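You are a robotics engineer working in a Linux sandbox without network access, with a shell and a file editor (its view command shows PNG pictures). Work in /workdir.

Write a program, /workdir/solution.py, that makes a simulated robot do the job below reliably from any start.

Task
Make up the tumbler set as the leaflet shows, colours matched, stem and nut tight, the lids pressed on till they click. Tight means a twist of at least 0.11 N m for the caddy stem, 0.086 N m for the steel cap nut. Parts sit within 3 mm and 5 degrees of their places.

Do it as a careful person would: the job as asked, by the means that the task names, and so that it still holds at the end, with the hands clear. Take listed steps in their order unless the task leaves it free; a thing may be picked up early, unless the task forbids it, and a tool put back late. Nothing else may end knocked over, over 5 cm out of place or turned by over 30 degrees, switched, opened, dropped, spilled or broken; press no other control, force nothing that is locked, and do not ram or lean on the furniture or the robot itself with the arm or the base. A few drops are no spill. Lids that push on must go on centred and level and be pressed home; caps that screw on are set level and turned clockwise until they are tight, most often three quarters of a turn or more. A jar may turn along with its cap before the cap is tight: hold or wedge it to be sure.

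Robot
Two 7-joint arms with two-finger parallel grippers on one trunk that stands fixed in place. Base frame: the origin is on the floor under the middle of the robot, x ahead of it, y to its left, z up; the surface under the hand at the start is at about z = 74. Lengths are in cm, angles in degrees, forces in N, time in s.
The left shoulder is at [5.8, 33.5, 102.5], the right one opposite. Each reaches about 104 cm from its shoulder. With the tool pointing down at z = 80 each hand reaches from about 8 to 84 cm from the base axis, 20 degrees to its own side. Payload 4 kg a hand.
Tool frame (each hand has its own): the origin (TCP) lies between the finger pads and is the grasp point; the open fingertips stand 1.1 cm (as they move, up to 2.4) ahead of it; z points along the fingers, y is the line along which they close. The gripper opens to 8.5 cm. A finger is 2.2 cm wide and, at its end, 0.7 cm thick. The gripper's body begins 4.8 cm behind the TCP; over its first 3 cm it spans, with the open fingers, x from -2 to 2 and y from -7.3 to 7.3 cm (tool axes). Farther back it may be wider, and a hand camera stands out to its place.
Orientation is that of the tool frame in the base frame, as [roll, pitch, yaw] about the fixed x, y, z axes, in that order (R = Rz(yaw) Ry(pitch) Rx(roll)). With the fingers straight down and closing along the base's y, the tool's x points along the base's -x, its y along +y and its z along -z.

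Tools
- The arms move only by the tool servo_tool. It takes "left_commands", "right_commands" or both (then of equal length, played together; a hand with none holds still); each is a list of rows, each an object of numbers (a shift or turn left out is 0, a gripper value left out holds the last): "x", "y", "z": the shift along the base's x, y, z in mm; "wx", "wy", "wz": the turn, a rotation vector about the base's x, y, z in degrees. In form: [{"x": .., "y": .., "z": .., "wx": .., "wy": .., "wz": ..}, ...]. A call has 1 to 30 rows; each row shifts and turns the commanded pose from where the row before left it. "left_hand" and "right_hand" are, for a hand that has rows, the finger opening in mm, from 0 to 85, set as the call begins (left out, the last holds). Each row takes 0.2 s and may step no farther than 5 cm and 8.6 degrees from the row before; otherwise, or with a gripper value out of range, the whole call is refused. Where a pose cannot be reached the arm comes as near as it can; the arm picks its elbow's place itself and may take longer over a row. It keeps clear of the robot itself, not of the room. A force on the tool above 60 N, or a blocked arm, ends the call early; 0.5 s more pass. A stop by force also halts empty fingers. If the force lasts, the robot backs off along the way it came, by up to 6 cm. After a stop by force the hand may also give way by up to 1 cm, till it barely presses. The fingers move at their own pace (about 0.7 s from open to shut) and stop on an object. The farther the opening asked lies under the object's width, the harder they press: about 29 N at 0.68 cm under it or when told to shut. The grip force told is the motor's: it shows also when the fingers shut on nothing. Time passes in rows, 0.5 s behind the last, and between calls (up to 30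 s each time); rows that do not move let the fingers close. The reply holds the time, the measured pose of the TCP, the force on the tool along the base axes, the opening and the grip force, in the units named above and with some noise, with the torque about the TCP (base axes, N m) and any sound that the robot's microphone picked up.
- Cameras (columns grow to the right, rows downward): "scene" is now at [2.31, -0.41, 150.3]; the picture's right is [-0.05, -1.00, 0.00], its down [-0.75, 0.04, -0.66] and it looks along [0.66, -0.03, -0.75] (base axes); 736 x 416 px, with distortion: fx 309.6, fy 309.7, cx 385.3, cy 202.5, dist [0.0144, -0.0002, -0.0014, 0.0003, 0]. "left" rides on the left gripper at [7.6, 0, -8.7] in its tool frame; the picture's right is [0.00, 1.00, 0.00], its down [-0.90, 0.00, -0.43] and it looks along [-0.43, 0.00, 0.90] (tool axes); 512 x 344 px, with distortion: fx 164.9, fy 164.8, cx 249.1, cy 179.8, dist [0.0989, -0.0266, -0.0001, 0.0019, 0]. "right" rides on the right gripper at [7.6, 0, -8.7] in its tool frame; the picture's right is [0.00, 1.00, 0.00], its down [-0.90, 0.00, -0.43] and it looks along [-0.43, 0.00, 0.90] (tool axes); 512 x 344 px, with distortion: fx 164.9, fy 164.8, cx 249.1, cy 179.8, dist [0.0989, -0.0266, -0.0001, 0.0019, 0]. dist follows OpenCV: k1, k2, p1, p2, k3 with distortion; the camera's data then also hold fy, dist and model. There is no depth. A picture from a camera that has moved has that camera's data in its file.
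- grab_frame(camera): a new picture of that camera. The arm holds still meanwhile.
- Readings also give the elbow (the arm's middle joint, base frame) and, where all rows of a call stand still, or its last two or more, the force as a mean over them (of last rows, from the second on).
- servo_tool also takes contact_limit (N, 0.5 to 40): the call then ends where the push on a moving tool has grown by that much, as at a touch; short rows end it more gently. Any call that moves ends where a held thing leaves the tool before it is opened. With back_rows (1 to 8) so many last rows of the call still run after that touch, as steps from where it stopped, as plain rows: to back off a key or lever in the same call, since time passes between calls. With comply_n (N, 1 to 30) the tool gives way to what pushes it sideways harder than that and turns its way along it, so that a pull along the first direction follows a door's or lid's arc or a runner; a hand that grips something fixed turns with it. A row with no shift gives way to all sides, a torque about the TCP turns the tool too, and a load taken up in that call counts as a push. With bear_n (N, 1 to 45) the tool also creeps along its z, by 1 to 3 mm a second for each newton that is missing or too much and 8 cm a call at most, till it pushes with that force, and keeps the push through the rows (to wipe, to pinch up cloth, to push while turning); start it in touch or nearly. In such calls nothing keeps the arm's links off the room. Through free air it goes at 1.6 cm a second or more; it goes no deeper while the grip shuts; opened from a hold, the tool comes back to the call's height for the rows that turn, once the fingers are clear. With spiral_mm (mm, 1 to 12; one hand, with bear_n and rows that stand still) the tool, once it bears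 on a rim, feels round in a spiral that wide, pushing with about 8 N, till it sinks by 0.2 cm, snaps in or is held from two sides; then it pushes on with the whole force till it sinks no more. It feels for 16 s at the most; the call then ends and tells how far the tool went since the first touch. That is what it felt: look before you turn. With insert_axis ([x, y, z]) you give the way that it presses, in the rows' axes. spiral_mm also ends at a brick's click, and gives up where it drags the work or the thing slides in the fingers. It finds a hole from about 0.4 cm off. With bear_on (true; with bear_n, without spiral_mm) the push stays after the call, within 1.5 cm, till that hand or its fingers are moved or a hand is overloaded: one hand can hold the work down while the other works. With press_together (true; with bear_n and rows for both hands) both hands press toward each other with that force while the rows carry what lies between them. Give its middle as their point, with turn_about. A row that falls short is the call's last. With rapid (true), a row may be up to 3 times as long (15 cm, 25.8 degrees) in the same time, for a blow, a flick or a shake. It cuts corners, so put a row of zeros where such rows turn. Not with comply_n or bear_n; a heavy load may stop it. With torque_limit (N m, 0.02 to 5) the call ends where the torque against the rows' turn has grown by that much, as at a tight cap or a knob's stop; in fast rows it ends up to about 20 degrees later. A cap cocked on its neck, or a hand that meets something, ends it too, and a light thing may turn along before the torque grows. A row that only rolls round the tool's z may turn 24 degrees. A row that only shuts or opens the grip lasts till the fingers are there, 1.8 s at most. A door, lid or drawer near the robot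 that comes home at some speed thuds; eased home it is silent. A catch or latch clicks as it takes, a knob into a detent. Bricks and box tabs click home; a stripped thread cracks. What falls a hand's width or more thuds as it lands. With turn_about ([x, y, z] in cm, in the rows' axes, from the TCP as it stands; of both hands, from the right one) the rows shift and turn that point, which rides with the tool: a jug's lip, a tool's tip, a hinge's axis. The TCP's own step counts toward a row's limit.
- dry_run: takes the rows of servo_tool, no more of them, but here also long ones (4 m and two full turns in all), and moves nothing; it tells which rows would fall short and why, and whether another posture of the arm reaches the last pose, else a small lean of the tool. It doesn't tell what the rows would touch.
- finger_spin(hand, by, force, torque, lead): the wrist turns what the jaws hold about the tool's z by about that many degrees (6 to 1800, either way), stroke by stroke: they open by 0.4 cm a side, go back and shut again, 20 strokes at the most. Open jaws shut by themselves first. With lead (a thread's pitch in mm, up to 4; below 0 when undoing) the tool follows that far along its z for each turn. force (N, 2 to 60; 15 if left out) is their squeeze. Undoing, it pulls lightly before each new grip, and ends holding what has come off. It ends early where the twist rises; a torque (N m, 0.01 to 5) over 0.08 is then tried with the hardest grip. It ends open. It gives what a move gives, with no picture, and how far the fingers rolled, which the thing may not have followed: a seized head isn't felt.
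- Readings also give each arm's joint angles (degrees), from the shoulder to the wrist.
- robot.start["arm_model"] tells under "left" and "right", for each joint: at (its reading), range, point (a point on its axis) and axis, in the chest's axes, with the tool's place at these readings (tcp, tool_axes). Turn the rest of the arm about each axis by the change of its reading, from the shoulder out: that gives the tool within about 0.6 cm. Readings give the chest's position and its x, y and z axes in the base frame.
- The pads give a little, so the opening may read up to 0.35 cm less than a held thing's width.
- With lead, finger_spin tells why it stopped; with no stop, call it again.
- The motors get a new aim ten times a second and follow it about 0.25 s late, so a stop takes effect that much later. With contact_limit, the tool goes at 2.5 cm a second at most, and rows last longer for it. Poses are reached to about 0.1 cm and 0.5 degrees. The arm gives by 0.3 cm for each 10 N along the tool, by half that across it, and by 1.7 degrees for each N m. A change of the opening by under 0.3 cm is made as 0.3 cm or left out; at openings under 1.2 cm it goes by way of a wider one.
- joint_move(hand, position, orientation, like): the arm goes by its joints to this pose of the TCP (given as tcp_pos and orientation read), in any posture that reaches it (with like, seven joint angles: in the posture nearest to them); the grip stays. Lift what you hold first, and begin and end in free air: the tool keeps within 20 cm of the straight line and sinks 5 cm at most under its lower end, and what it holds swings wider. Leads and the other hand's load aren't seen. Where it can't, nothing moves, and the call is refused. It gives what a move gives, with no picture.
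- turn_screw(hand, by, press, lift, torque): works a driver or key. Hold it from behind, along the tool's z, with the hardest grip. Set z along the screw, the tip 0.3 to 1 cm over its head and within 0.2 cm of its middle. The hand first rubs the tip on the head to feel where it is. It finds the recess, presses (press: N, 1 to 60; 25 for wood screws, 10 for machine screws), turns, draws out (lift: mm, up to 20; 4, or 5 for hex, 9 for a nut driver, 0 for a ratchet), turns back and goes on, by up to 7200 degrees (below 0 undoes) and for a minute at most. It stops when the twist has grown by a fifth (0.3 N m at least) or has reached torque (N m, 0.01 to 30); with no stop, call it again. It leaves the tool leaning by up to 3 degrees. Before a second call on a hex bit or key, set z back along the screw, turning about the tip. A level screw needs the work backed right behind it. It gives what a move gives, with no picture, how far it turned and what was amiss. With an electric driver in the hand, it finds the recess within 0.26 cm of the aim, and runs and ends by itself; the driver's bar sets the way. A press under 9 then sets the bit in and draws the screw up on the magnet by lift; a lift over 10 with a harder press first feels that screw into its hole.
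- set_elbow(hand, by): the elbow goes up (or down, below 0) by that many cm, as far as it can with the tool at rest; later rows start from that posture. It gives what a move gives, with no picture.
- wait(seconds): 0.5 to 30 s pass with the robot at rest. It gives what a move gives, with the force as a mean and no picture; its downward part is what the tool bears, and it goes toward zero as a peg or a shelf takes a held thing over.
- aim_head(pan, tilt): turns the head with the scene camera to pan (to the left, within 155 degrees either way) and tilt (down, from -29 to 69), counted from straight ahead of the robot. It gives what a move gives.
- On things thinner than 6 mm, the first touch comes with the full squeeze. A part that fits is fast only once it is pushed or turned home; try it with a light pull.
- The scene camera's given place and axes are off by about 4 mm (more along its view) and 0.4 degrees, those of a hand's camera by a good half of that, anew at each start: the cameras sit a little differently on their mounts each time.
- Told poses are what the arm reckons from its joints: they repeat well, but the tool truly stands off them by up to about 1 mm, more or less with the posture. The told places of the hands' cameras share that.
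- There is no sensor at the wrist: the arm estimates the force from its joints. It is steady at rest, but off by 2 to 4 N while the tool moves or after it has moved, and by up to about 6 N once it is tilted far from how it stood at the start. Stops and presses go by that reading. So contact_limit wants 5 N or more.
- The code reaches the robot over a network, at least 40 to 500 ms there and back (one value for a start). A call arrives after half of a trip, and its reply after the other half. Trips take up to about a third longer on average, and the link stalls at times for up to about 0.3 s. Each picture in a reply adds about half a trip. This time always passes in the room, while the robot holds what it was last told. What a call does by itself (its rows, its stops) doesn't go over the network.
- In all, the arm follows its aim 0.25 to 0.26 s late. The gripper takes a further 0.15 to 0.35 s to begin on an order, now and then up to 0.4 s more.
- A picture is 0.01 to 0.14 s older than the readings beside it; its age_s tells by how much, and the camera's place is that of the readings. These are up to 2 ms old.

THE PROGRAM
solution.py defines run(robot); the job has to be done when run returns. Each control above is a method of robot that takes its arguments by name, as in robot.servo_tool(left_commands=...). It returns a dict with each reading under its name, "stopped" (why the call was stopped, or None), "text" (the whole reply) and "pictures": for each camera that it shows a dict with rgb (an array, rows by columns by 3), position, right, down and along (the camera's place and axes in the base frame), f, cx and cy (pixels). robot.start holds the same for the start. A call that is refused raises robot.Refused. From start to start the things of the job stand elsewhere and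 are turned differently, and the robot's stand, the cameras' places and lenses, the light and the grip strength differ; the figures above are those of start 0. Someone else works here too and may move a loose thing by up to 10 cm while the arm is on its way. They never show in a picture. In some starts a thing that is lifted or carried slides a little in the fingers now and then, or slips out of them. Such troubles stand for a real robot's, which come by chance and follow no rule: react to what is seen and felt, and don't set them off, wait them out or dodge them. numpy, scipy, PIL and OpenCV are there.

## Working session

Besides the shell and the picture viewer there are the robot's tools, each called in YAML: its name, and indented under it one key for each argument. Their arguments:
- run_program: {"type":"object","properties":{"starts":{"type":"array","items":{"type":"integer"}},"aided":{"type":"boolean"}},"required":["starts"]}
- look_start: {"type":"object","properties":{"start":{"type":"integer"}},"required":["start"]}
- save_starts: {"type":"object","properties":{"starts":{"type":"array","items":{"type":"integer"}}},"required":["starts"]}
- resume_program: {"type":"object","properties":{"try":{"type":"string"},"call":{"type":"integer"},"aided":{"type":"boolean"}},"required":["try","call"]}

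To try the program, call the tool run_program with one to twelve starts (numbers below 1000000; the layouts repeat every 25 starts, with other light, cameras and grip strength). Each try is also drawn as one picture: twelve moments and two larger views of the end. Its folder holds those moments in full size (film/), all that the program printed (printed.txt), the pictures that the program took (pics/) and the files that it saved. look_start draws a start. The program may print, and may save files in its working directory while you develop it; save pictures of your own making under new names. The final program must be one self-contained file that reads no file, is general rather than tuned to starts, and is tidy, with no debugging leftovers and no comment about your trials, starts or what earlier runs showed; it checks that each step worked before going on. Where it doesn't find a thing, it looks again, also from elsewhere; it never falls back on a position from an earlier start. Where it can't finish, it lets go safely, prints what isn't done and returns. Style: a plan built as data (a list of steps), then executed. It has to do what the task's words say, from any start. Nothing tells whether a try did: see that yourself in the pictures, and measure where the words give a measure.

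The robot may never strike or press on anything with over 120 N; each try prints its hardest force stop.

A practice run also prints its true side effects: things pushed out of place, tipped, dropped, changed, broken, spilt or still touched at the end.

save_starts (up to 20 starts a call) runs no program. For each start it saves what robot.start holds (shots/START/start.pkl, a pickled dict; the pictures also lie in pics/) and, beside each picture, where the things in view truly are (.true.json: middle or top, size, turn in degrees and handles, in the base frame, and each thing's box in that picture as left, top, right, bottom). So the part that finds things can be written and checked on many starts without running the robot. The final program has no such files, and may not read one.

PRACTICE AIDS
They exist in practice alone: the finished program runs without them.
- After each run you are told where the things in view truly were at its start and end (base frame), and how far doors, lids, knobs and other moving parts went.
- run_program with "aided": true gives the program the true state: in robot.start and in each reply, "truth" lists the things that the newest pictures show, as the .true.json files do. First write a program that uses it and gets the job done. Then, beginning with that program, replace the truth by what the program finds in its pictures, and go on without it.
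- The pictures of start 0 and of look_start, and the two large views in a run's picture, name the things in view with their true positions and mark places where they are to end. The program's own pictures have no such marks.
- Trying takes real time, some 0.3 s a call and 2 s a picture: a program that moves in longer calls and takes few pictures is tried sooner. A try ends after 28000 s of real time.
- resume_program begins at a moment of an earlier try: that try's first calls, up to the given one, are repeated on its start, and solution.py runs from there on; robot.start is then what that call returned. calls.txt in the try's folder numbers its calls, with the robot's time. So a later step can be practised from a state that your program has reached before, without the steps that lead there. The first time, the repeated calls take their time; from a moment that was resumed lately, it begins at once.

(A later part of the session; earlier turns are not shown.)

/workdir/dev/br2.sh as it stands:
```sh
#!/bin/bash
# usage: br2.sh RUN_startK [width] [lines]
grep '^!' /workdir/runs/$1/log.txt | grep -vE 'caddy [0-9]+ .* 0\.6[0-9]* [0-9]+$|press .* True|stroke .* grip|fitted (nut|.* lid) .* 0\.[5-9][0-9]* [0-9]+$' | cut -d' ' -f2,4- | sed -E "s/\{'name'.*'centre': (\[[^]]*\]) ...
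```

View /tmp/a.png

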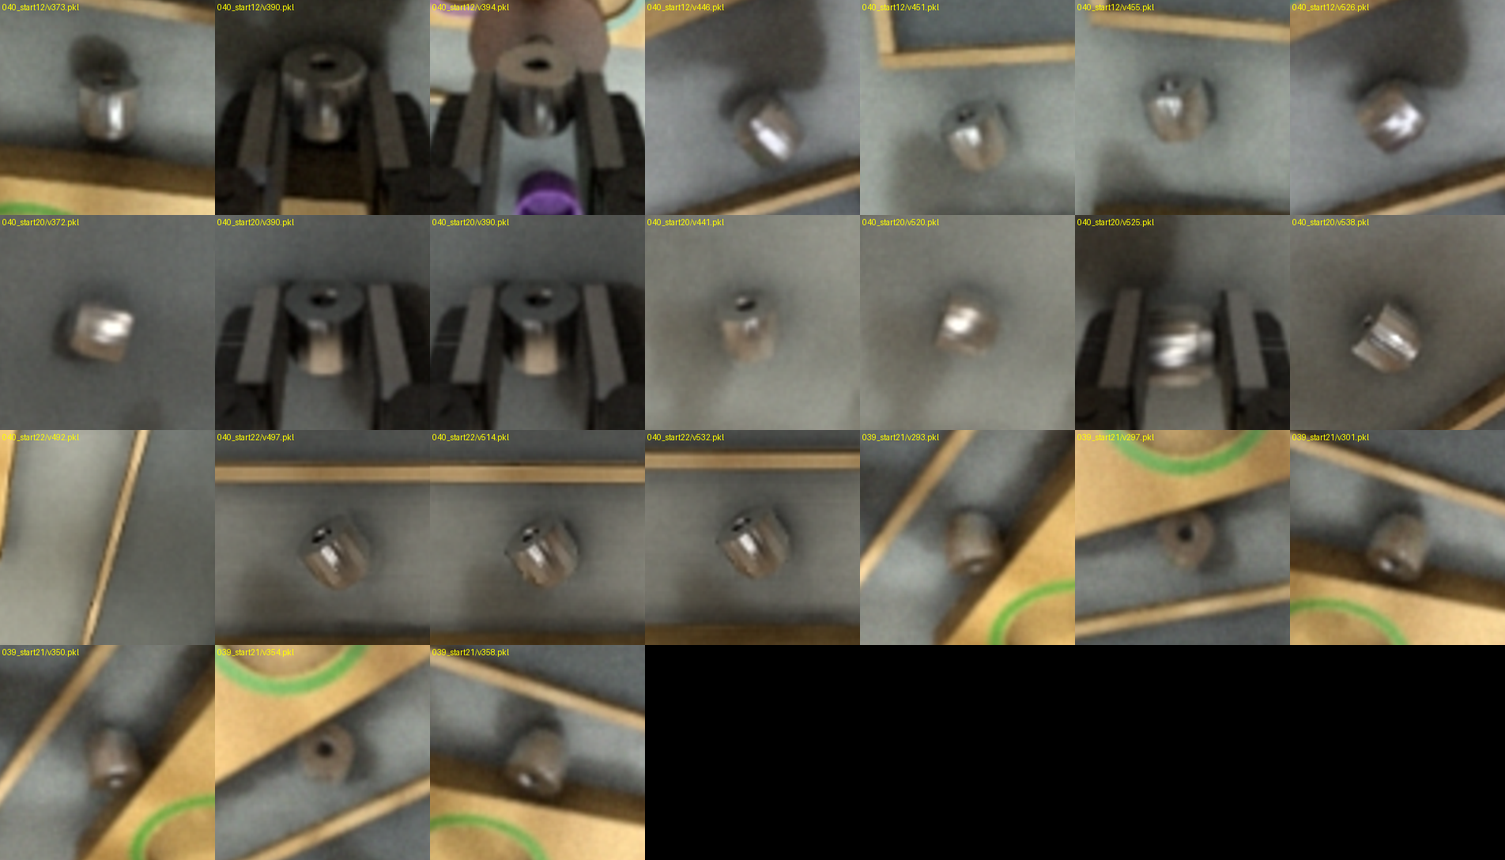

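```bash
cd /workdir && for s in 18 24 22; do echo == $s; bash dev/br2.sh 040_start$s 170 200 | sed -n '1,/FAILED set the stem\|DROP grip/p' | head -26; done; for s in 11 23; do echo == $s; bash dev/br2.sh 040_start$s 190 200 | sed -n '/DROP .* tumbler/,$p' | grep -v truth | head -30; done
```

```text
== 18
64 DROP stem caddy [51.81 -8.59 89.1 ] 5 3.9
91 study stem [64. -64. 75.25] [59.23 -67.64 74.88] [1. 0. 0.] 0.28 483 3
106 study stem [76. -62.4 75.25] [61.62 -69.2 74.88] [-0.73 -0.68 -0. ] 0.16 457 3
106 PRINT set the stem on its stud: the stem is not to be found
127 study stem [64. -62.8 75.25] [59.66 -63.65 76.5 ] [-1. 0.01 -0.06] 0.31 472 3
138 study stem [67.2 -62.4 75.25] [66.51 -62.68 84.23] [-0. 0. 1.] 0.24 376 3
138 PRINT set the stem on its stud: the stem is not to be found
151 study stem [63.2 -62.4 75.25] [59.68 -63.72 74.88] [-1. -0.08 0. ] 0.25 472 3
170 study stem [67.6 -62.4 75.25] [66.74 -62.53 84.43] [0. 0.01 1. ] 0.24 376 3
170 PRINT set the stem on its stud: the stem is not to be found
183 study stem [63.2 -61.6 75.25] [62.77 -63.08 74.88] [-1. 0. -0.] 0.46 467 3
193 PRINT set the stem on its stud: the stem is not to be found
193 PRINT FAILED set the stem on its stud
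== 24
47 PRINT find the kit and draw the caddy near: the caddy's rings are not where they were seen
101 sight stem [0.21 -0.58 -0. ] 0.0 0.91
112 DROP stem caddy [54.27 3.92 90.62] 0 5.5
132 study stem [62. 59.2 75.25] [59.42 61.3 79.56] [0.99 0. -0.11] 0.15 472 3
146 study stem [53.6 60.4 75.25] [54.99 62.4 76.52] [1. 0. -0.] 0.16 460 3
157 study stem [65.6 60.4 75.25] [50.17 60.95 81.42] [-0.96 0.03 0.27] 0.08 354 3
165 PRINT set the stem on its stud: the stem is not to be found
177 study stem [61.2 59.2 75.25] [68.62 60.56 74.88] [-1. 0.02 -0. ] 0.24 479 3
189 study stem [52. 60. 75.25] [50.19 63.15 78.01] [-0.99 -0.09 0.1 ] 0.08 466 3
198 study stem [64. 60.4 75.25] [69.84 61.49 78.65] [0.99 -0.02 -0.15] 0.15 462 3
204 PRINT set the stem on its stud: the stem is not to be found
216 study stem [62. 59.2 75.25] [68.87 61.2 77.82] [0.99 -0.01 -0.17] 0.14 463 3
230 study stem [54.4 60.4 75.25] [55.44 62.59 76.87] [1. -0.01 -0.03] 0.15 461 3
241 study stem [66.4 60.4 75.25] [51.95 60.91 82.95] [-0. 0. 1.] 0.12 425 3
249 PRINT set the stem on its stud: the stem is not to be found
261 study stem [62. 59.2 75.25] [59.38 61.31 79.31] [0.99 -0. -0.1 ] 0.15 472 3
274 study stem [52.8 60. 75.25] [50.47 61.35 74.88] [-0.98 -0.19 0. ] 0.07 467 3
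285 study stem [64.8 60.4 75.25] [63.82 61.1 76.47] [-0.96 0.03 0.29] 0.16 479 3
291 PRINT set the stem on its stud: the stem is not to be found
291 PRINT FAILED set the stem on its stud
== 22
67 DROP stem side [63.12 -7.77 87.53] 23 3.7
85 study stem [74.4 -6. 75.25] [74.9 -3.19 74.88] [0.01 1. -0. ] 0.71 459 3
98 grip stem left [74.95 -0.42 76.8 -90.64 -30.65 -0. ] 1.8 24.9
104 put down stem [70. -0.16 74. ] 0 [68.62 -1.43 85.57 -140. 60.25 0. ]
122 . servo r [64.1, -4.94, 92.76] F [0.8, 0.2, 1.4] w 0.0 20.1 stopped in row 4 (right hand): the held thing left the tool
122 PRINT set the stem on its stud: the stem slipped out of the fingers
135 study stem [70.8 -2.8 75.25] [76.85 -7.06 74.88] [0.8 -0.6 0. ] 0.68 475 3
146 study stem [76.79 -7.02 75.25] [76.89 -7.04 74.88] [0.79 -0.61 0. ] 0.76 470 3
156 grip stem right [73.91 -5.32 77.03 142.22 0.65 -10. ] 1.76 24.1
157 load stem 0.68 50 [0.26 -0.03 0.06] 88.21
157 far 0.84 50 [1.8 0.02 0.5 ] 78.84
162 put down stem [74. -6.16 74. ] -90 [72.76 -9.4 77.26 -110. -1.35 0. ]
182 study stem [73.6 -5.6 75.25] [73.82 -6.18 74.88] [0.34 0.94 -0. ] 0.79 459 3
195 grip stem left [73.47 -6.05 77.21 -109.77 -19.78 10. ] 1.8 25.4
197 . servo l [73.47, -6.06, 79.59] F [-0.3, 0.3, -2.5] w 0.0 19.7 stopped in row 7 (left hand): the held thing left the tool
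197 PRINT set the stem on its stud: the stem slipped out of the fingers
213 study stem [75.6 -8. 75.25] [76.4 -7.09 74.88] [0.35 0.94 0. ] 0.74 457 3
222 grip stem right [75.15 -10.65 76.87 69.65 -9.2 0. ] 1.76 25.0
227 put down stem [74. -6.16 74. ] 90 [72.78 -9.63 76.6 70. -8.46 0. ]
245 study stem [74. -5.2 75.25] [74.06 -6.12 74.88] [0.34 0.94 0. ] 0.74 461 3
258 grip stem left [73.67 -5.97 77.2 -109.86 -19.8 10. ] 1.8 24.6
264 put down stem [72. -10.16 74. ] 0 [71.91 -7.85 82.85 90. 70.87 0. ]
438 DROP grip seat [57.66 -10.09 95.46] 0 3.5
== 11
417 DROP orange tumbler rim [55.13 13.93 86.51] 5 7.7
434 study orange tumbler [55.2 11.2 75.25] [55.12 9.77 77.64] [0.03 0.91 -0.41] 0.94 268 3
438 ends -0.13 4
449 grip orange tumbler right [55.14 9.38 78.7 87.72 3.21 0.01] 4.11 35.5
455 put down orange tumbler [58. -20.33 74.6 ] -11 [58.3 -21.03 80.45 -60. 58.05 0. ]
479 lower orange tumbler 1.23
481 fitted orange boot [-0.04 -0.01 0.01] 0.2 0.54 65
486 lower orange tumbler 1.19
488 load orange tumbler 0.7 92 [-0.28 0. 0.03] 2.16
491 lower orange tumbler 1.28
496 lower orange tumbler 2.15
498 fitted orange boot [-0.12 -0.17 -0.04] 0.1 0.55 66
502 lower orange tumbler 1.89
504 fitted orange boot [-0.01 0. 0.03] 0.2 0.32 69
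508 lower orange tumbler 1.84
510 fitted orange boot [-0.17 -0.08 -0.04] 0.2 0.33 66
513 lower orange tumbler 1.83
515 fitted orange boot [-0.04 -0.04 0.04] 0.1 0.53 70
519 lower orange tumbler 1.82
525 put down orange tumbler [72. -0.38 74. ] 0 [71.74 -0.98 82.77 -100. 23.75 0. ]
529  near right tumbler in: the orange tumbler does not go in
540 load orange tumbler 0.38 90 [-0.01 -0.02 0. ] 0.08
544 far 0.8 84 [-0.15 -0.03 0.27] 2.13
544 fitted orange boot [0.13 -0.1 -0.01] 0.2 0.22 64
547 lower orange tumbler -0.36
549 fitted orange boot [0.13 -0.13 -0.02] 0.2 0.34 68
554 . servo r [53.39, -5.76, 87.57] F [0.9, -0.1, -0.3] w 6.0 0.0 heard: thud, thud
555 fitted orange tumbler [-0.11 -0.22 -0.04] 0.1 0.23 88
555  near right tumbler in: the orange tumbler is not in its seat
573 study orange tumbler [53.46 -5.46 75.6 ] [59.75 2.31 78.3 ] [0.81 0.58 0. ] 0.32 185 3
== 23
425 DROP purple tumbler rim [59.73 -13.44 85.87] 6 7.0
443 . set_e r {'by': -3.3161056240640505} [59.19, -13.08, 88.05] F [-2.4, -2.4, -1.3] w 8.48 0.1 right hand out of reach, : row 1
445 . set_e r {'by': -5.193059354988776} [59.91, -13.49, 88.33] F [-2.6, -1.0, -1.5] w 8.48 0.0 right hand out of reach, : row 1
446 . servo r [60.32, -13.94, 88.44] F [-2.2, -1.9, 0.0] w 8.48 0.0 right hand out of reach, : row 2 (row 2: joint 5, 7 at its end (1 is at the shoulder); short by 0.4 cm and 7.0 degrees)
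447 . set_e r {'by': -5.372107521990102} [60.33, -13.94, 88.46] F [-2.2, -1.8, 0.0] w 8.48 0.1 right hand out of reach, : row 1
448 . servo r [60.44, -14.09, 88.44] F [-2.9, 0.0, 0.1] w 8.48 0.1 right hand out of reach, : row 1 (row 1: joint 5, 7 at its end (1 is at the shoulder); short by 0.3 cm and 8.0 degrees)
449 . set_e r {'by': -5.408192246827241} [60.43, -14.08, 88.43] F [-2.8, 0.1, 0.2] w 8.48 0.0 right hand out of reach, : row 1
450 . servo r [60.42, -14.18, 88.45] F [-2.4, -0.3, 0.0] w 8.48 0.0 right hand out of reach, : row 1 (row 1: joint 5, 7 at its end (1 is at the shoulder); short by 0.1 cm and 7.0 degrees)
451 . set_e r {'by': -5.355348779185576} [60.42, -14.17, 88.45] F [-2.4, -0.2, 0.0] w 8.48 0.0 right hand out of reach, : row 1
452 . servo r [60.52, -14.26, 88.45] F [-2.3, -0.3, -0.9] w 8.48 0.1 right hand out of reach, : row 1 (row 1: joint 5, 7 at its end (1 is at the shoulder); short by 0.1 cm and 7.0 degrees)
453 . set_e r {'by': -5.232095669379589} [60.51, -14.27, 88.43] F [-2.2, -0.4, -0.8] w 8.48 0.1 right hand out of reach, : row 1
454 . servo r [60.5, -14.38, 88.46] F [-2.4, -0.6, -0.8] w 8.48 0.0 right hand out of reach, : row 1 (row 1: joint 5, 7 at its end (1 is at the shoulder); short by 0.1 cm and 7.0 degrees)
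455 . set_e r {'by': -5.313098541234552} [60.5, -14.37, 88.48] F [-2.4, -0.6, -0.8] w 8.48 0.1 right hand out of reach, : row 1
456 . servo r [60.65, -14.41, 88.46] F [-2.1, -0.9, -0.5] w 8.48 0.1 right hand out of reach, : row 1 (row 1: joint 5, 7 at its end (1 is at the shoulder); short by 0.2 cm and 7.0 degrees)
457 . set_e r {'by': -5.23649780618679} [60.65, -14.41, 88.44] F [-2.1, -0.9, -0.5] w 8.48 0.1 right hand out of reach, : row 1
458 . servo r [60.65, -14.53, 88.45] F [-2.7, -0.9, -0.5] w 8.48 0.1 right hand out of reach, : row 1 (row 1: joint 5, 7 at its end (1 is at the shoulder); short by 0.2 cm and 6.0 degrees)
459 . servo r [60.76, -14.65, 88.44] F [-2.6, -0.7, 0.5] w 8.48 0.1 right hand out of reach, : row 1 (row 1: joint 5, 7 at its end (1 is at the shoulder); short by 0.2 cm and 6.0 degrees)
460 . servo r [60.87, -14.8, 88.45] F [-2.4, -0.9, 0.1] w 8.48 0.1 right hand out of reach, : row 1 (row 1: joint 5, 7 at its end (1 is at the shoulder); short by 0.2 cm and 5.0 degrees)
460  far left tumbler in: the right hand does not get to its place
477 . set_e r {'by': -3.0147719857581023} [59.16, -12.98, 88.04] F [-2.5, -1.0, 0.4] w 8.48 0.0 right hand out of reach, : row 1
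479 . set_e r {'by': -5.226109859028782} [59.9, -13.53, 88.32] F [-2.9, -2.3, -0.4] w 8.48 0.0 right hand out of reach, : row 1
480 . servo r [60.29, -14.02, 88.53] F [-1.6, -0.4, -0.1] w 8.48 0.0 right hand out of reach, : row 2 (row 2: joint 5, 7 at its end (1 is at the shoulder); short by 0.4 cm and 7.0 degrees)
481 . set_e r {'by': -5.4105521418796485} [60.3, -14.03, 88.54] F [-1.7, -0.4, -0.2] w 8.48 0.1 right hand out of reach, : row 1
482 . servo r [60.42, -14.14, 88.53] F [-2.5, 0.3, 0.4] w 8.48 0.1 right hand out of reach, : row 1 (row 1: joint 5, 7 at its end (1 is at the shoulder); short by 0.1 cm and 4.0 degrees)
483 . set_e r {'by': -5.338503758287644} [60.41, -14.13, 88.52] F [-2.4, 0.4, 0.4] w 8.48 0.1 right hand out of reach, : row 1
484 . servo r [60.41, -14.13, 88.53] F [-2.4, 0.4, 0.5] w 8.48 0.0 right hand out of reach, : row 1 (row 1: joint 5, 7 at its end (1 is at the shoulder); short by 0.1 cm and 7.0 degrees)
485 . set_e r {'by': -5.334950427014363} [60.41, -14.13, 88.52] F [-2.4, 0.3, 0.6] w 8.48 0.0 right hand out of reach, : row 1
486 . servo r [60.54, -14.23, 88.54] F [-1.8, -1.9, 0.1] w 8.48 0.0 right hand out of reach, : row 1 (row 1: joint 5, 7 at its end (1 is at the shoulder); short by 0.1 cm and 7.0 degrees)
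487 . set_e r {'by': -5.308225948129746} [60.52, -14.23, 88.53] F [-1.8, -1.8, 0.1] w 8.48 0.0 right hand out of reach, : row 1
488 . servo r [60.51, -14.32, 88.52] F [-2.3, -1.5, -0.2] w 8.48 0.0 right hand out of reach, : row 1 (row 1: joint 5, 7 at its end (1 is at the shoulder); short by 0.1 cm and 7.0 degrees)
```

```bash
cd /workdir; wc -l src/*.py; ls runs | tail -30
```

```text
   352 src/10_head.py
   556 src/20_vision.py
   293 src/30_arm.py
   139 src/40_room.py
   106 src/50_bench.py
   882 src/60_job.py
    54 src/70_plan.py
  2382 total
036_start9
037_start10
037_start11
037_start12
037_start13
037_start14
037_start15
037_start16
037_start17
037_start3
037_start4
037_start7
037_start9
038_start12
039_start1
039_start18
039_start19
039_start20
039_start21
039_start22
039_start23
039_start24
040_start11
040_start12
040_start18
040_start20
040_start21
040_start22
040_start23
040_start24
```

```bash
cd /workdir; cat src/10_head.py
```

```text
"""Make up the tumbler set: stem, grip, nut, boots, tumblers, lids and straws, in the leaflet's order.

Lengths are in cm, angles in degrees, forces in N; places are in the base frame unless said otherwise.
"""
import math
from dataclasses import dataclass, field, replace
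from functools import cache
from itertools import islice, permutations, product

import cv2
import numpy as np
from scipy.ndimage import binary_erosion, binary_fill_holes, gaussian_filter1d
from scipy.sparse.csgraph import dijkstra
from scipy.spatial.transform import Rotation

# ----------------------------------------------------------------------------------------------
# What the kit and the robot measure
# ----------------------------------------------------------------------------------------------

TABLE = 74.0
TABLE_FRONT, LEAFLET_FRONT = 45.0, 83.5
TRAY_FLOOR = TABLE + 0.6
TRAY_RIM = TABLE + 1.25
TRAY_HALF = np.array([15.2, 14.2])
CADDY_TOP = TABLE + 2.2
CADDY_HALF = 8.5
WELLS = 4.4 * np.array([[1, 1, 0], [1, -1, 0], [-1, -1, 0], [-1, 1, 0]])
WELL_RADIUS, WELL_DEPTH, RING_RADIUS = 2.55, 1.0, 3.17
STUD_HEIGHT = 1.1
COLOURS = ("purple", "green", "orange", "teal")
UP = np.array([0.0, 0.0, 1.0])


@dataclass(frozen=True)
class Shape:
    """A round part: its sections (radius, bottom, top) and the circles (radius, height) that show as edges.

    `bore` is the inner radius of a cup that is shallow enough for its floor to show.
    """
    sections: tuple
    circles: tuple = ()
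    bore: float = 0.0

    @property
    def radius(self):
        return max(section[0] for section in self.sections)

    @property
    def height(self):
        return self.sections[-1][2]

    @property
    def slender(self):
        return self.height > 8 * self.radius

    def resting(self, place, azimuth, tilt):
        """The pose in which the shape touches down on a place while it is tilted toward an azimuth."""
        rot = turn(UP * azimuth) @ turn([0, tilt, 0])
        axis = rot[:, 2]
        lowest = min(z * axis[2] - radius * flat(axis) for radius, *ends in self.sections for z in ends)
        return Pose(place - lowest * UP - axis * [1, 1, 0] * self.height / 2, rot)


SHAPES = {
    "stem": Shape(((0.88, 0, 15.0), (0.25, 15.0, 17.9)), ((0.88, 0), (0.88, 15.0), (0.22, 17.9))),
    "grip": Shape(((2.2, 0, 1.8),), ((0.33, 0), (2.2, 0.06), (2.19, 1.78), (0.33, 1.78))),
    "nut": Shape(((0.93, 0, 1.25), (0.8, 1.25, 1.65)), ((0.95, 0), (0.81, 1.65))),
    "boot": Shape(((2.5, 0, 2.6),), ((2.5, 0.26), (2.48, 2.57), (2.13, 2.57), (2.12, 0.4)), bore=2.13),
    "tumbler": Shape(((2.1, 0, 9.5),), ((2.1, 0.3), (1.79, 9.47))),
    "lid": Shape(((1.75, 0, 0.7), (2.2, 0.7, 1.7)),
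                 ((0.42, 0), (1.72, 0.03), (2.2, 0.83), (2.17, 1.68), (0.42, 1.68))),
    "straw": Shape(((0.4, 0, 11.6), (0.6, 11.6, 14.2)), ((0.4, 0), (0.6, 11.6), (0.6, 14.2), (0.3, 14.2))),
    "holder": Shape(((1.1, 0, 3.4),), ((1.1, 0), (1.1, 3.4))),
    "pin": Shape(((0.35, 0, 1.1),)),
}
CUPS = ("boot", "tumbler")
SNUG = ("boot", "tumbler", "lid")  # once fitted, these have so little play that they tell where the caddy is

# Hue, saturation and brightness (as a multiple of the table's) after white balance.
TINTS = {
    "purple": ((255, 305), (0.22, 2), (0.2, 9)),
    "green": ((78, 135), (0.22, 2), (0.2, 9)),
    "teal": ((158, 198), (0.24, 2), (0.2, 9)),
    "orange": ((12, 35), (0.56, 2), (0.3, 9)),
    "brown": ((8, 29), (0.28, 0.7), (0.25, 1.45)),
    "wood": ((29, 52), (0.26, 0.8), (0.5, 9)),
}


class Trouble(Exception):
    """A step did not work out; it may be tried again."""


def turn(vector):
    """The rotation matrix of a rotation vector in degrees."""
    return Rotation.from_rotvec(vector, degrees=True).as_matrix()


def unit(vector):
    return vector / np.maximum(np.linalg.norm(vector, axis=-1, keepdims=True), 1e-9)


def angle_between(first, second):
    return math.degrees(math.acos(min(max(unit(first) @ unit(second), -1), 1)))


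def bearing_of(vector):
    return math.degrees(math.atan2(vector[1], vector[0]))


def wrap(angle):
    return (angle + 180.0) % 360.0 - 180.0


def flat(vector):
    """The horizontal length of a vector, or of each of many."""
    return np.linalg.norm(np.asarray(vector)[..., :2], axis=-1)


def ring(count):
    """Horizontal unit vectors spread evenly round a circle."""
    angles = (np.arange(count) + 0.5) * 2 * math.pi / count
    return np.stack([np.cos(angles), np.sin(angles), np.zeros(count)], axis=1)


def grid(*axes):
    return np.stack(np.meshgrid(*axes, indexing="ij"), axis=-1).reshape(-1, len(axes))


def steps(half, step):
    """Evenly spaced values from about -half to half, zero among them."""
    count = int(round(half / step))
    return np.arange(-count, count + 1) * step


def tip_reach(width):
    """How far the fingertips stand ahead of the TCP at an opening."""
    return 1.1 + 0.94 * (math.sqrt(5.715 ** 2 - (width / 2 - 0.5) ** 2) - 4.31)


def hand_boxes(width):
    """The gripper at an opening, as boxes (lower corner, upper corner) in the tool frame."""
    half, tip = width / 2, tip_reach(width)
    finger = [((-1.1, half, tip - 1.5), (1.1, half + 0.8, tip)),
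              ((-1.1, half, tip - 3.8), (1.1, half + 1.2, tip - 1.5)),
              ((-1.8, half - 0.2, tip - 5.2), (1.8, half + 3.2, tip - 3.8)),
              ((-2.0, max(half - 1.6, 0), -7.8), (2.0, min(half + 4.4, 7.3), tip - 5.2))]
    mirrored = [((lo[0], -hi[1], lo[2]), (hi[0], -lo[1], hi[2])) for lo, hi in finger]
    body = [((-2.0, -3.6, -7.8), (2.0, 3.6, -4.8)),
            ((-2.0, -7.3, -10.3), (2.0, 7.3, -6.8)),
            ((-5.9, -2.3, -12.2), (-3.0, 2.3, -8.3)),
            ((-3.8, -2.2, -22.0), (3.8, 2.2, -10.2)),
            ((-2.2, -3.8, -22.0), (2.2, 3.8, -10.2)),
            ((-4.8, -6.0, -36.0), (4.8, 6.0, -21.0)),
            ((3.0, -4.7, -17.5), (8.5, 4.7, -13.5)),
            ((5.7, -2.3, -11.8), (10.4, 2.3, -7.8))]
    return np.array(finger + mirrored + body, float)


def hand_corners(width):
    return hand_boxes(width)[:, grid([0, 1], [0, 1], [0, 1]), [0, 1, 2]].reshape(-1, 3)


@dataclass
class Pose:
    pos: np.ndarray
    rot: np.ndarray = field(default_factory=lambda: np.eye(3))

    @property
    def axis(self):
        return self.rot[:, 2]

    @property
    def tilt(self):
        return angle_between(self.axis, UP)

    @property
    def yaw(self):
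        return bearing_of(self.rot[:, 0])

    def tilt_toward(self, azimuth):
        return math.degrees(math.atan2(self.axis @ turn(UP * azimuth)[:, 0], self.axis[2]))

    def place(self, local):
        return np.asarray(local, float) @ self.rot.T + self.pos

    def local(self, points):
        return (np.asarray(points, float) - self.pos) @ self.rot

    def inverse(self):
        return Pose(-self.pos @ self.rot, self.rot.T)

    def shifted(self, by):
        return Pose(self.pos + by, self.rot)

    def __matmul__(self, other):
        return Pose(self.place(other.pos), self.rot @ other.rot)


@dataclass(eq=False)
class Part:
    """A round part; its pose has the origin in the middle of its foot and z along its axis.

    In a grip, `squash` is the share of its width that is left along its y. It is taken to stand upright unless it has
    been `studied` from several sides. On a thread, it has been `turned` by so many degrees.
    """
    kind: str
    colour: str
    pose: Pose = None
    last_seen: np.ndarray = None
    squash: float = 1.0
    studied: bool = False
    turned: float = 0.0
    clicked: bool = False

    @property
    def shape(self):
        return SHAPES[self.kind]

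    @property
    def name(self):
        return f"{self.colour} {self.kind}" if self.colour in COLOURS else self.kind

    @property
    def middle(self):
        return self.pose.place(UP * self.shape.height / 2)

    @property
    def flipped(self):
        """Its pose, end for end."""
        return self.pose @ Pose(UP * self.shape.height, turn([180, 0, 0]))

    def lose(self):
        self.last_seen, self.pose, self.squash, self.studied = self.middle, None, 1.0, False

    def outline(self, eye):
        """Points on the edges that may show from the eye, and their tangents, in the part's frame."""
        points, tangents = [], []
        for radius, height in self.shape.circles:
            spokes = ring(max(12, int(radius * 24)))
            points.append(spokes * radius + UP * height)
            tangents.append(np.cross(UP, spokes))
        bearing = math.atan2(eye[1], eye[0])
        for radius, bottom, top in self.shape.sections:
            if flat(eye) > 1.2 * radius and top - bottom > 0.5:
                heights = np.arange(bottom + 0.2, top - 0.1, 0.3)[:, None]
                for side in (-1, 1):
                    angle = bearing + side * math.acos(radius / flat(eye))
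                    points.append(radius * np.array([math.cos(angle), math.sin(angle), 0]) + UP * heights)
                    tangents.append(UP + 0 * heights)
        points, tangents = np.concatenate(points), np.concatenate(tangents)
        shown = ~self.blocks(points, eye, -0.07)
        return points[shown] * [1, self.squash, 1], tangents[shown] * [1, self.squash, 1]

    def hulls(self, margin):
        """Sets of points whose convex hulls make up the part."""
        return [self.pose.place(np.concatenate([ring(16) * (radius + margin) + UP * z for z in (bottom, top)]))
                for radius, bottom, top in self.shape.sections]

    def skin(self):
        """Points spread over the part's surface, as if it were solid."""
        points = [ring(max(3, int(radius * 8))) * radius + UP * z for radius, bottom, top in self.shape.sections
                  for z in np.linspace(bottom, top, int((top - bottom) / 0.9) + 2)]
        for radius, *ends in self.shape.sections:
            points += [np.vstack([ring(int(radius) * 4) * radius * 0.55, 0 * UP]) + UP * z for z in ends]
        return self.pose.place(np.concatenate(points))

    def blocks(self, points, eye, margin):
        """Which of the points (in the part's frame) the part hides from the eye."""
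        rays = eye - points
        rise = np.where(abs(rays[:, 2]) < 1e-6, 1e-6, rays[:, 2])
        nearest = -np.sum(points[:, :2] * rays[:, :2], axis=1) / np.maximum(flat(rays) ** 2, 1e-9)
        hidden = np.zeros(len(points), bool)
        for radius, bottom, top in self.shape.sections:
            ends = (np.array([[bottom - margin], [top + margin]]) - points[:, 2]) / rise
            first, last = np.maximum(ends.min(axis=0), 0), np.minimum(ends.max(axis=0), 1)
            closest = points + np.minimum(np.maximum(nearest, first), last)[:, None] * rays
            hidden |= (first < last) & (flat(closest) < radius + margin)
        if self.shape.bore and eye[2] > self.shape.height:
            mouth = points + rays * ((self.shape.height - points[:, 2]) / rise)[:, None]
            hidden &= (flat(points) > self.shape.bore) | (flat(mouth) > self.shape.bore - 0.1) | (points[:, 2] < 0.3)
        return hidden


@dataclass(eq=False)
class Caddy:
    """The wooden base and the parts that are fitted to it; its pose has the origin in the middle of its top."""
    pose: Pose
    colours: tuple = ()
    parts: list = field(default_factory=list)
    missed: bool = False
    colour = "wood"

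    @property
    def bands(self):
        rings = [Band(colour, self.pose.place(well + 2.85 * ring(24)), 0.0) for colour, well in zip(self.colours, WELLS)]
        return rings + [Band("wood", self.pose.place(square_outline([CADDY_HALF] * 2, 0.5)), CADDY_TOP - TABLE)]

    def move_to(self, pose):
        change = pose @ self.pose.inverse()
        for part in self.parts:
            part.pose = change @ part.pose
        self.pose = pose

    def outline(self, eye):
        spokes = ring(48)
        points = [well + RING_RADIUS * spokes for well in WELLS]
        tangents = [np.cross(UP, spokes)] * len(WELLS)
        seats = [(part, self.pose.inverse() @ part.pose) for part in self.parts]
        for part, seat in seats:
            if part.kind in SNUG:
                own_points, own_tangents = part.outline(seat.local(eye))
                points.append(seat.place(own_points))
                tangents.append(own_tangents @ seat.rot.T)
        points, tangents = np.concatenate(points), np.concatenate(tangents)
        hidden = self.blocks(points, eye, -0.07)
        for part, seat in seats:
            hidden |= part.blocks(seat.local(points), seat.local(eye), -0.07 if part.kind in SNUG else 0.15)
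        return points[~hidden], tangents[~hidden]

    def hulls(self, margin):
        sides = np.linspace(-1, 1, 5) * (CADDY_HALF + margin)
        return [self.pose.place(grid(sides, sides, [TABLE - CADDY_TOP, 0]))]

    def skin(self):
        return self.pose.place([UP * STUD_HEIGHT])

    @staticmethod
    def blocks(points, eye, margin):
        """Which of the points (in the caddy's frame) lie under its top as seen from the eye."""
        crossing = points + (eye - points) * (-points[:, 2] / (eye[2] - points[:, 2]))[:, None]
        return (points[:, 2] < margin) & (abs(crossing[:, :2]).max(axis=1) < CADDY_HALF + margin)


@dataclass
class Band:
    """A narrow strip of one colour along some points, with a depth under them: a rim, an edge or a ring."""
    colour: str
    points: np.ndarray
    depth: float

    def hulls(self, margin):
        sides = [-0.3 - margin, 0.3 + margin]
        return self.points[:, None] + grid(sides, sides, [-self.depth, 0])


def square_outline(half, step):
    """Points along the sides of a rectangle with these half lengths."""
    along_x, along_y = np.arange(-half[0], half[0], step), np.arange(-half[1], half[1], step)
    return np.concatenate([grid(along_x, [-half[1], half[1]], [0]), grid([-half[0], half[0]], along_y, [0])])
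```

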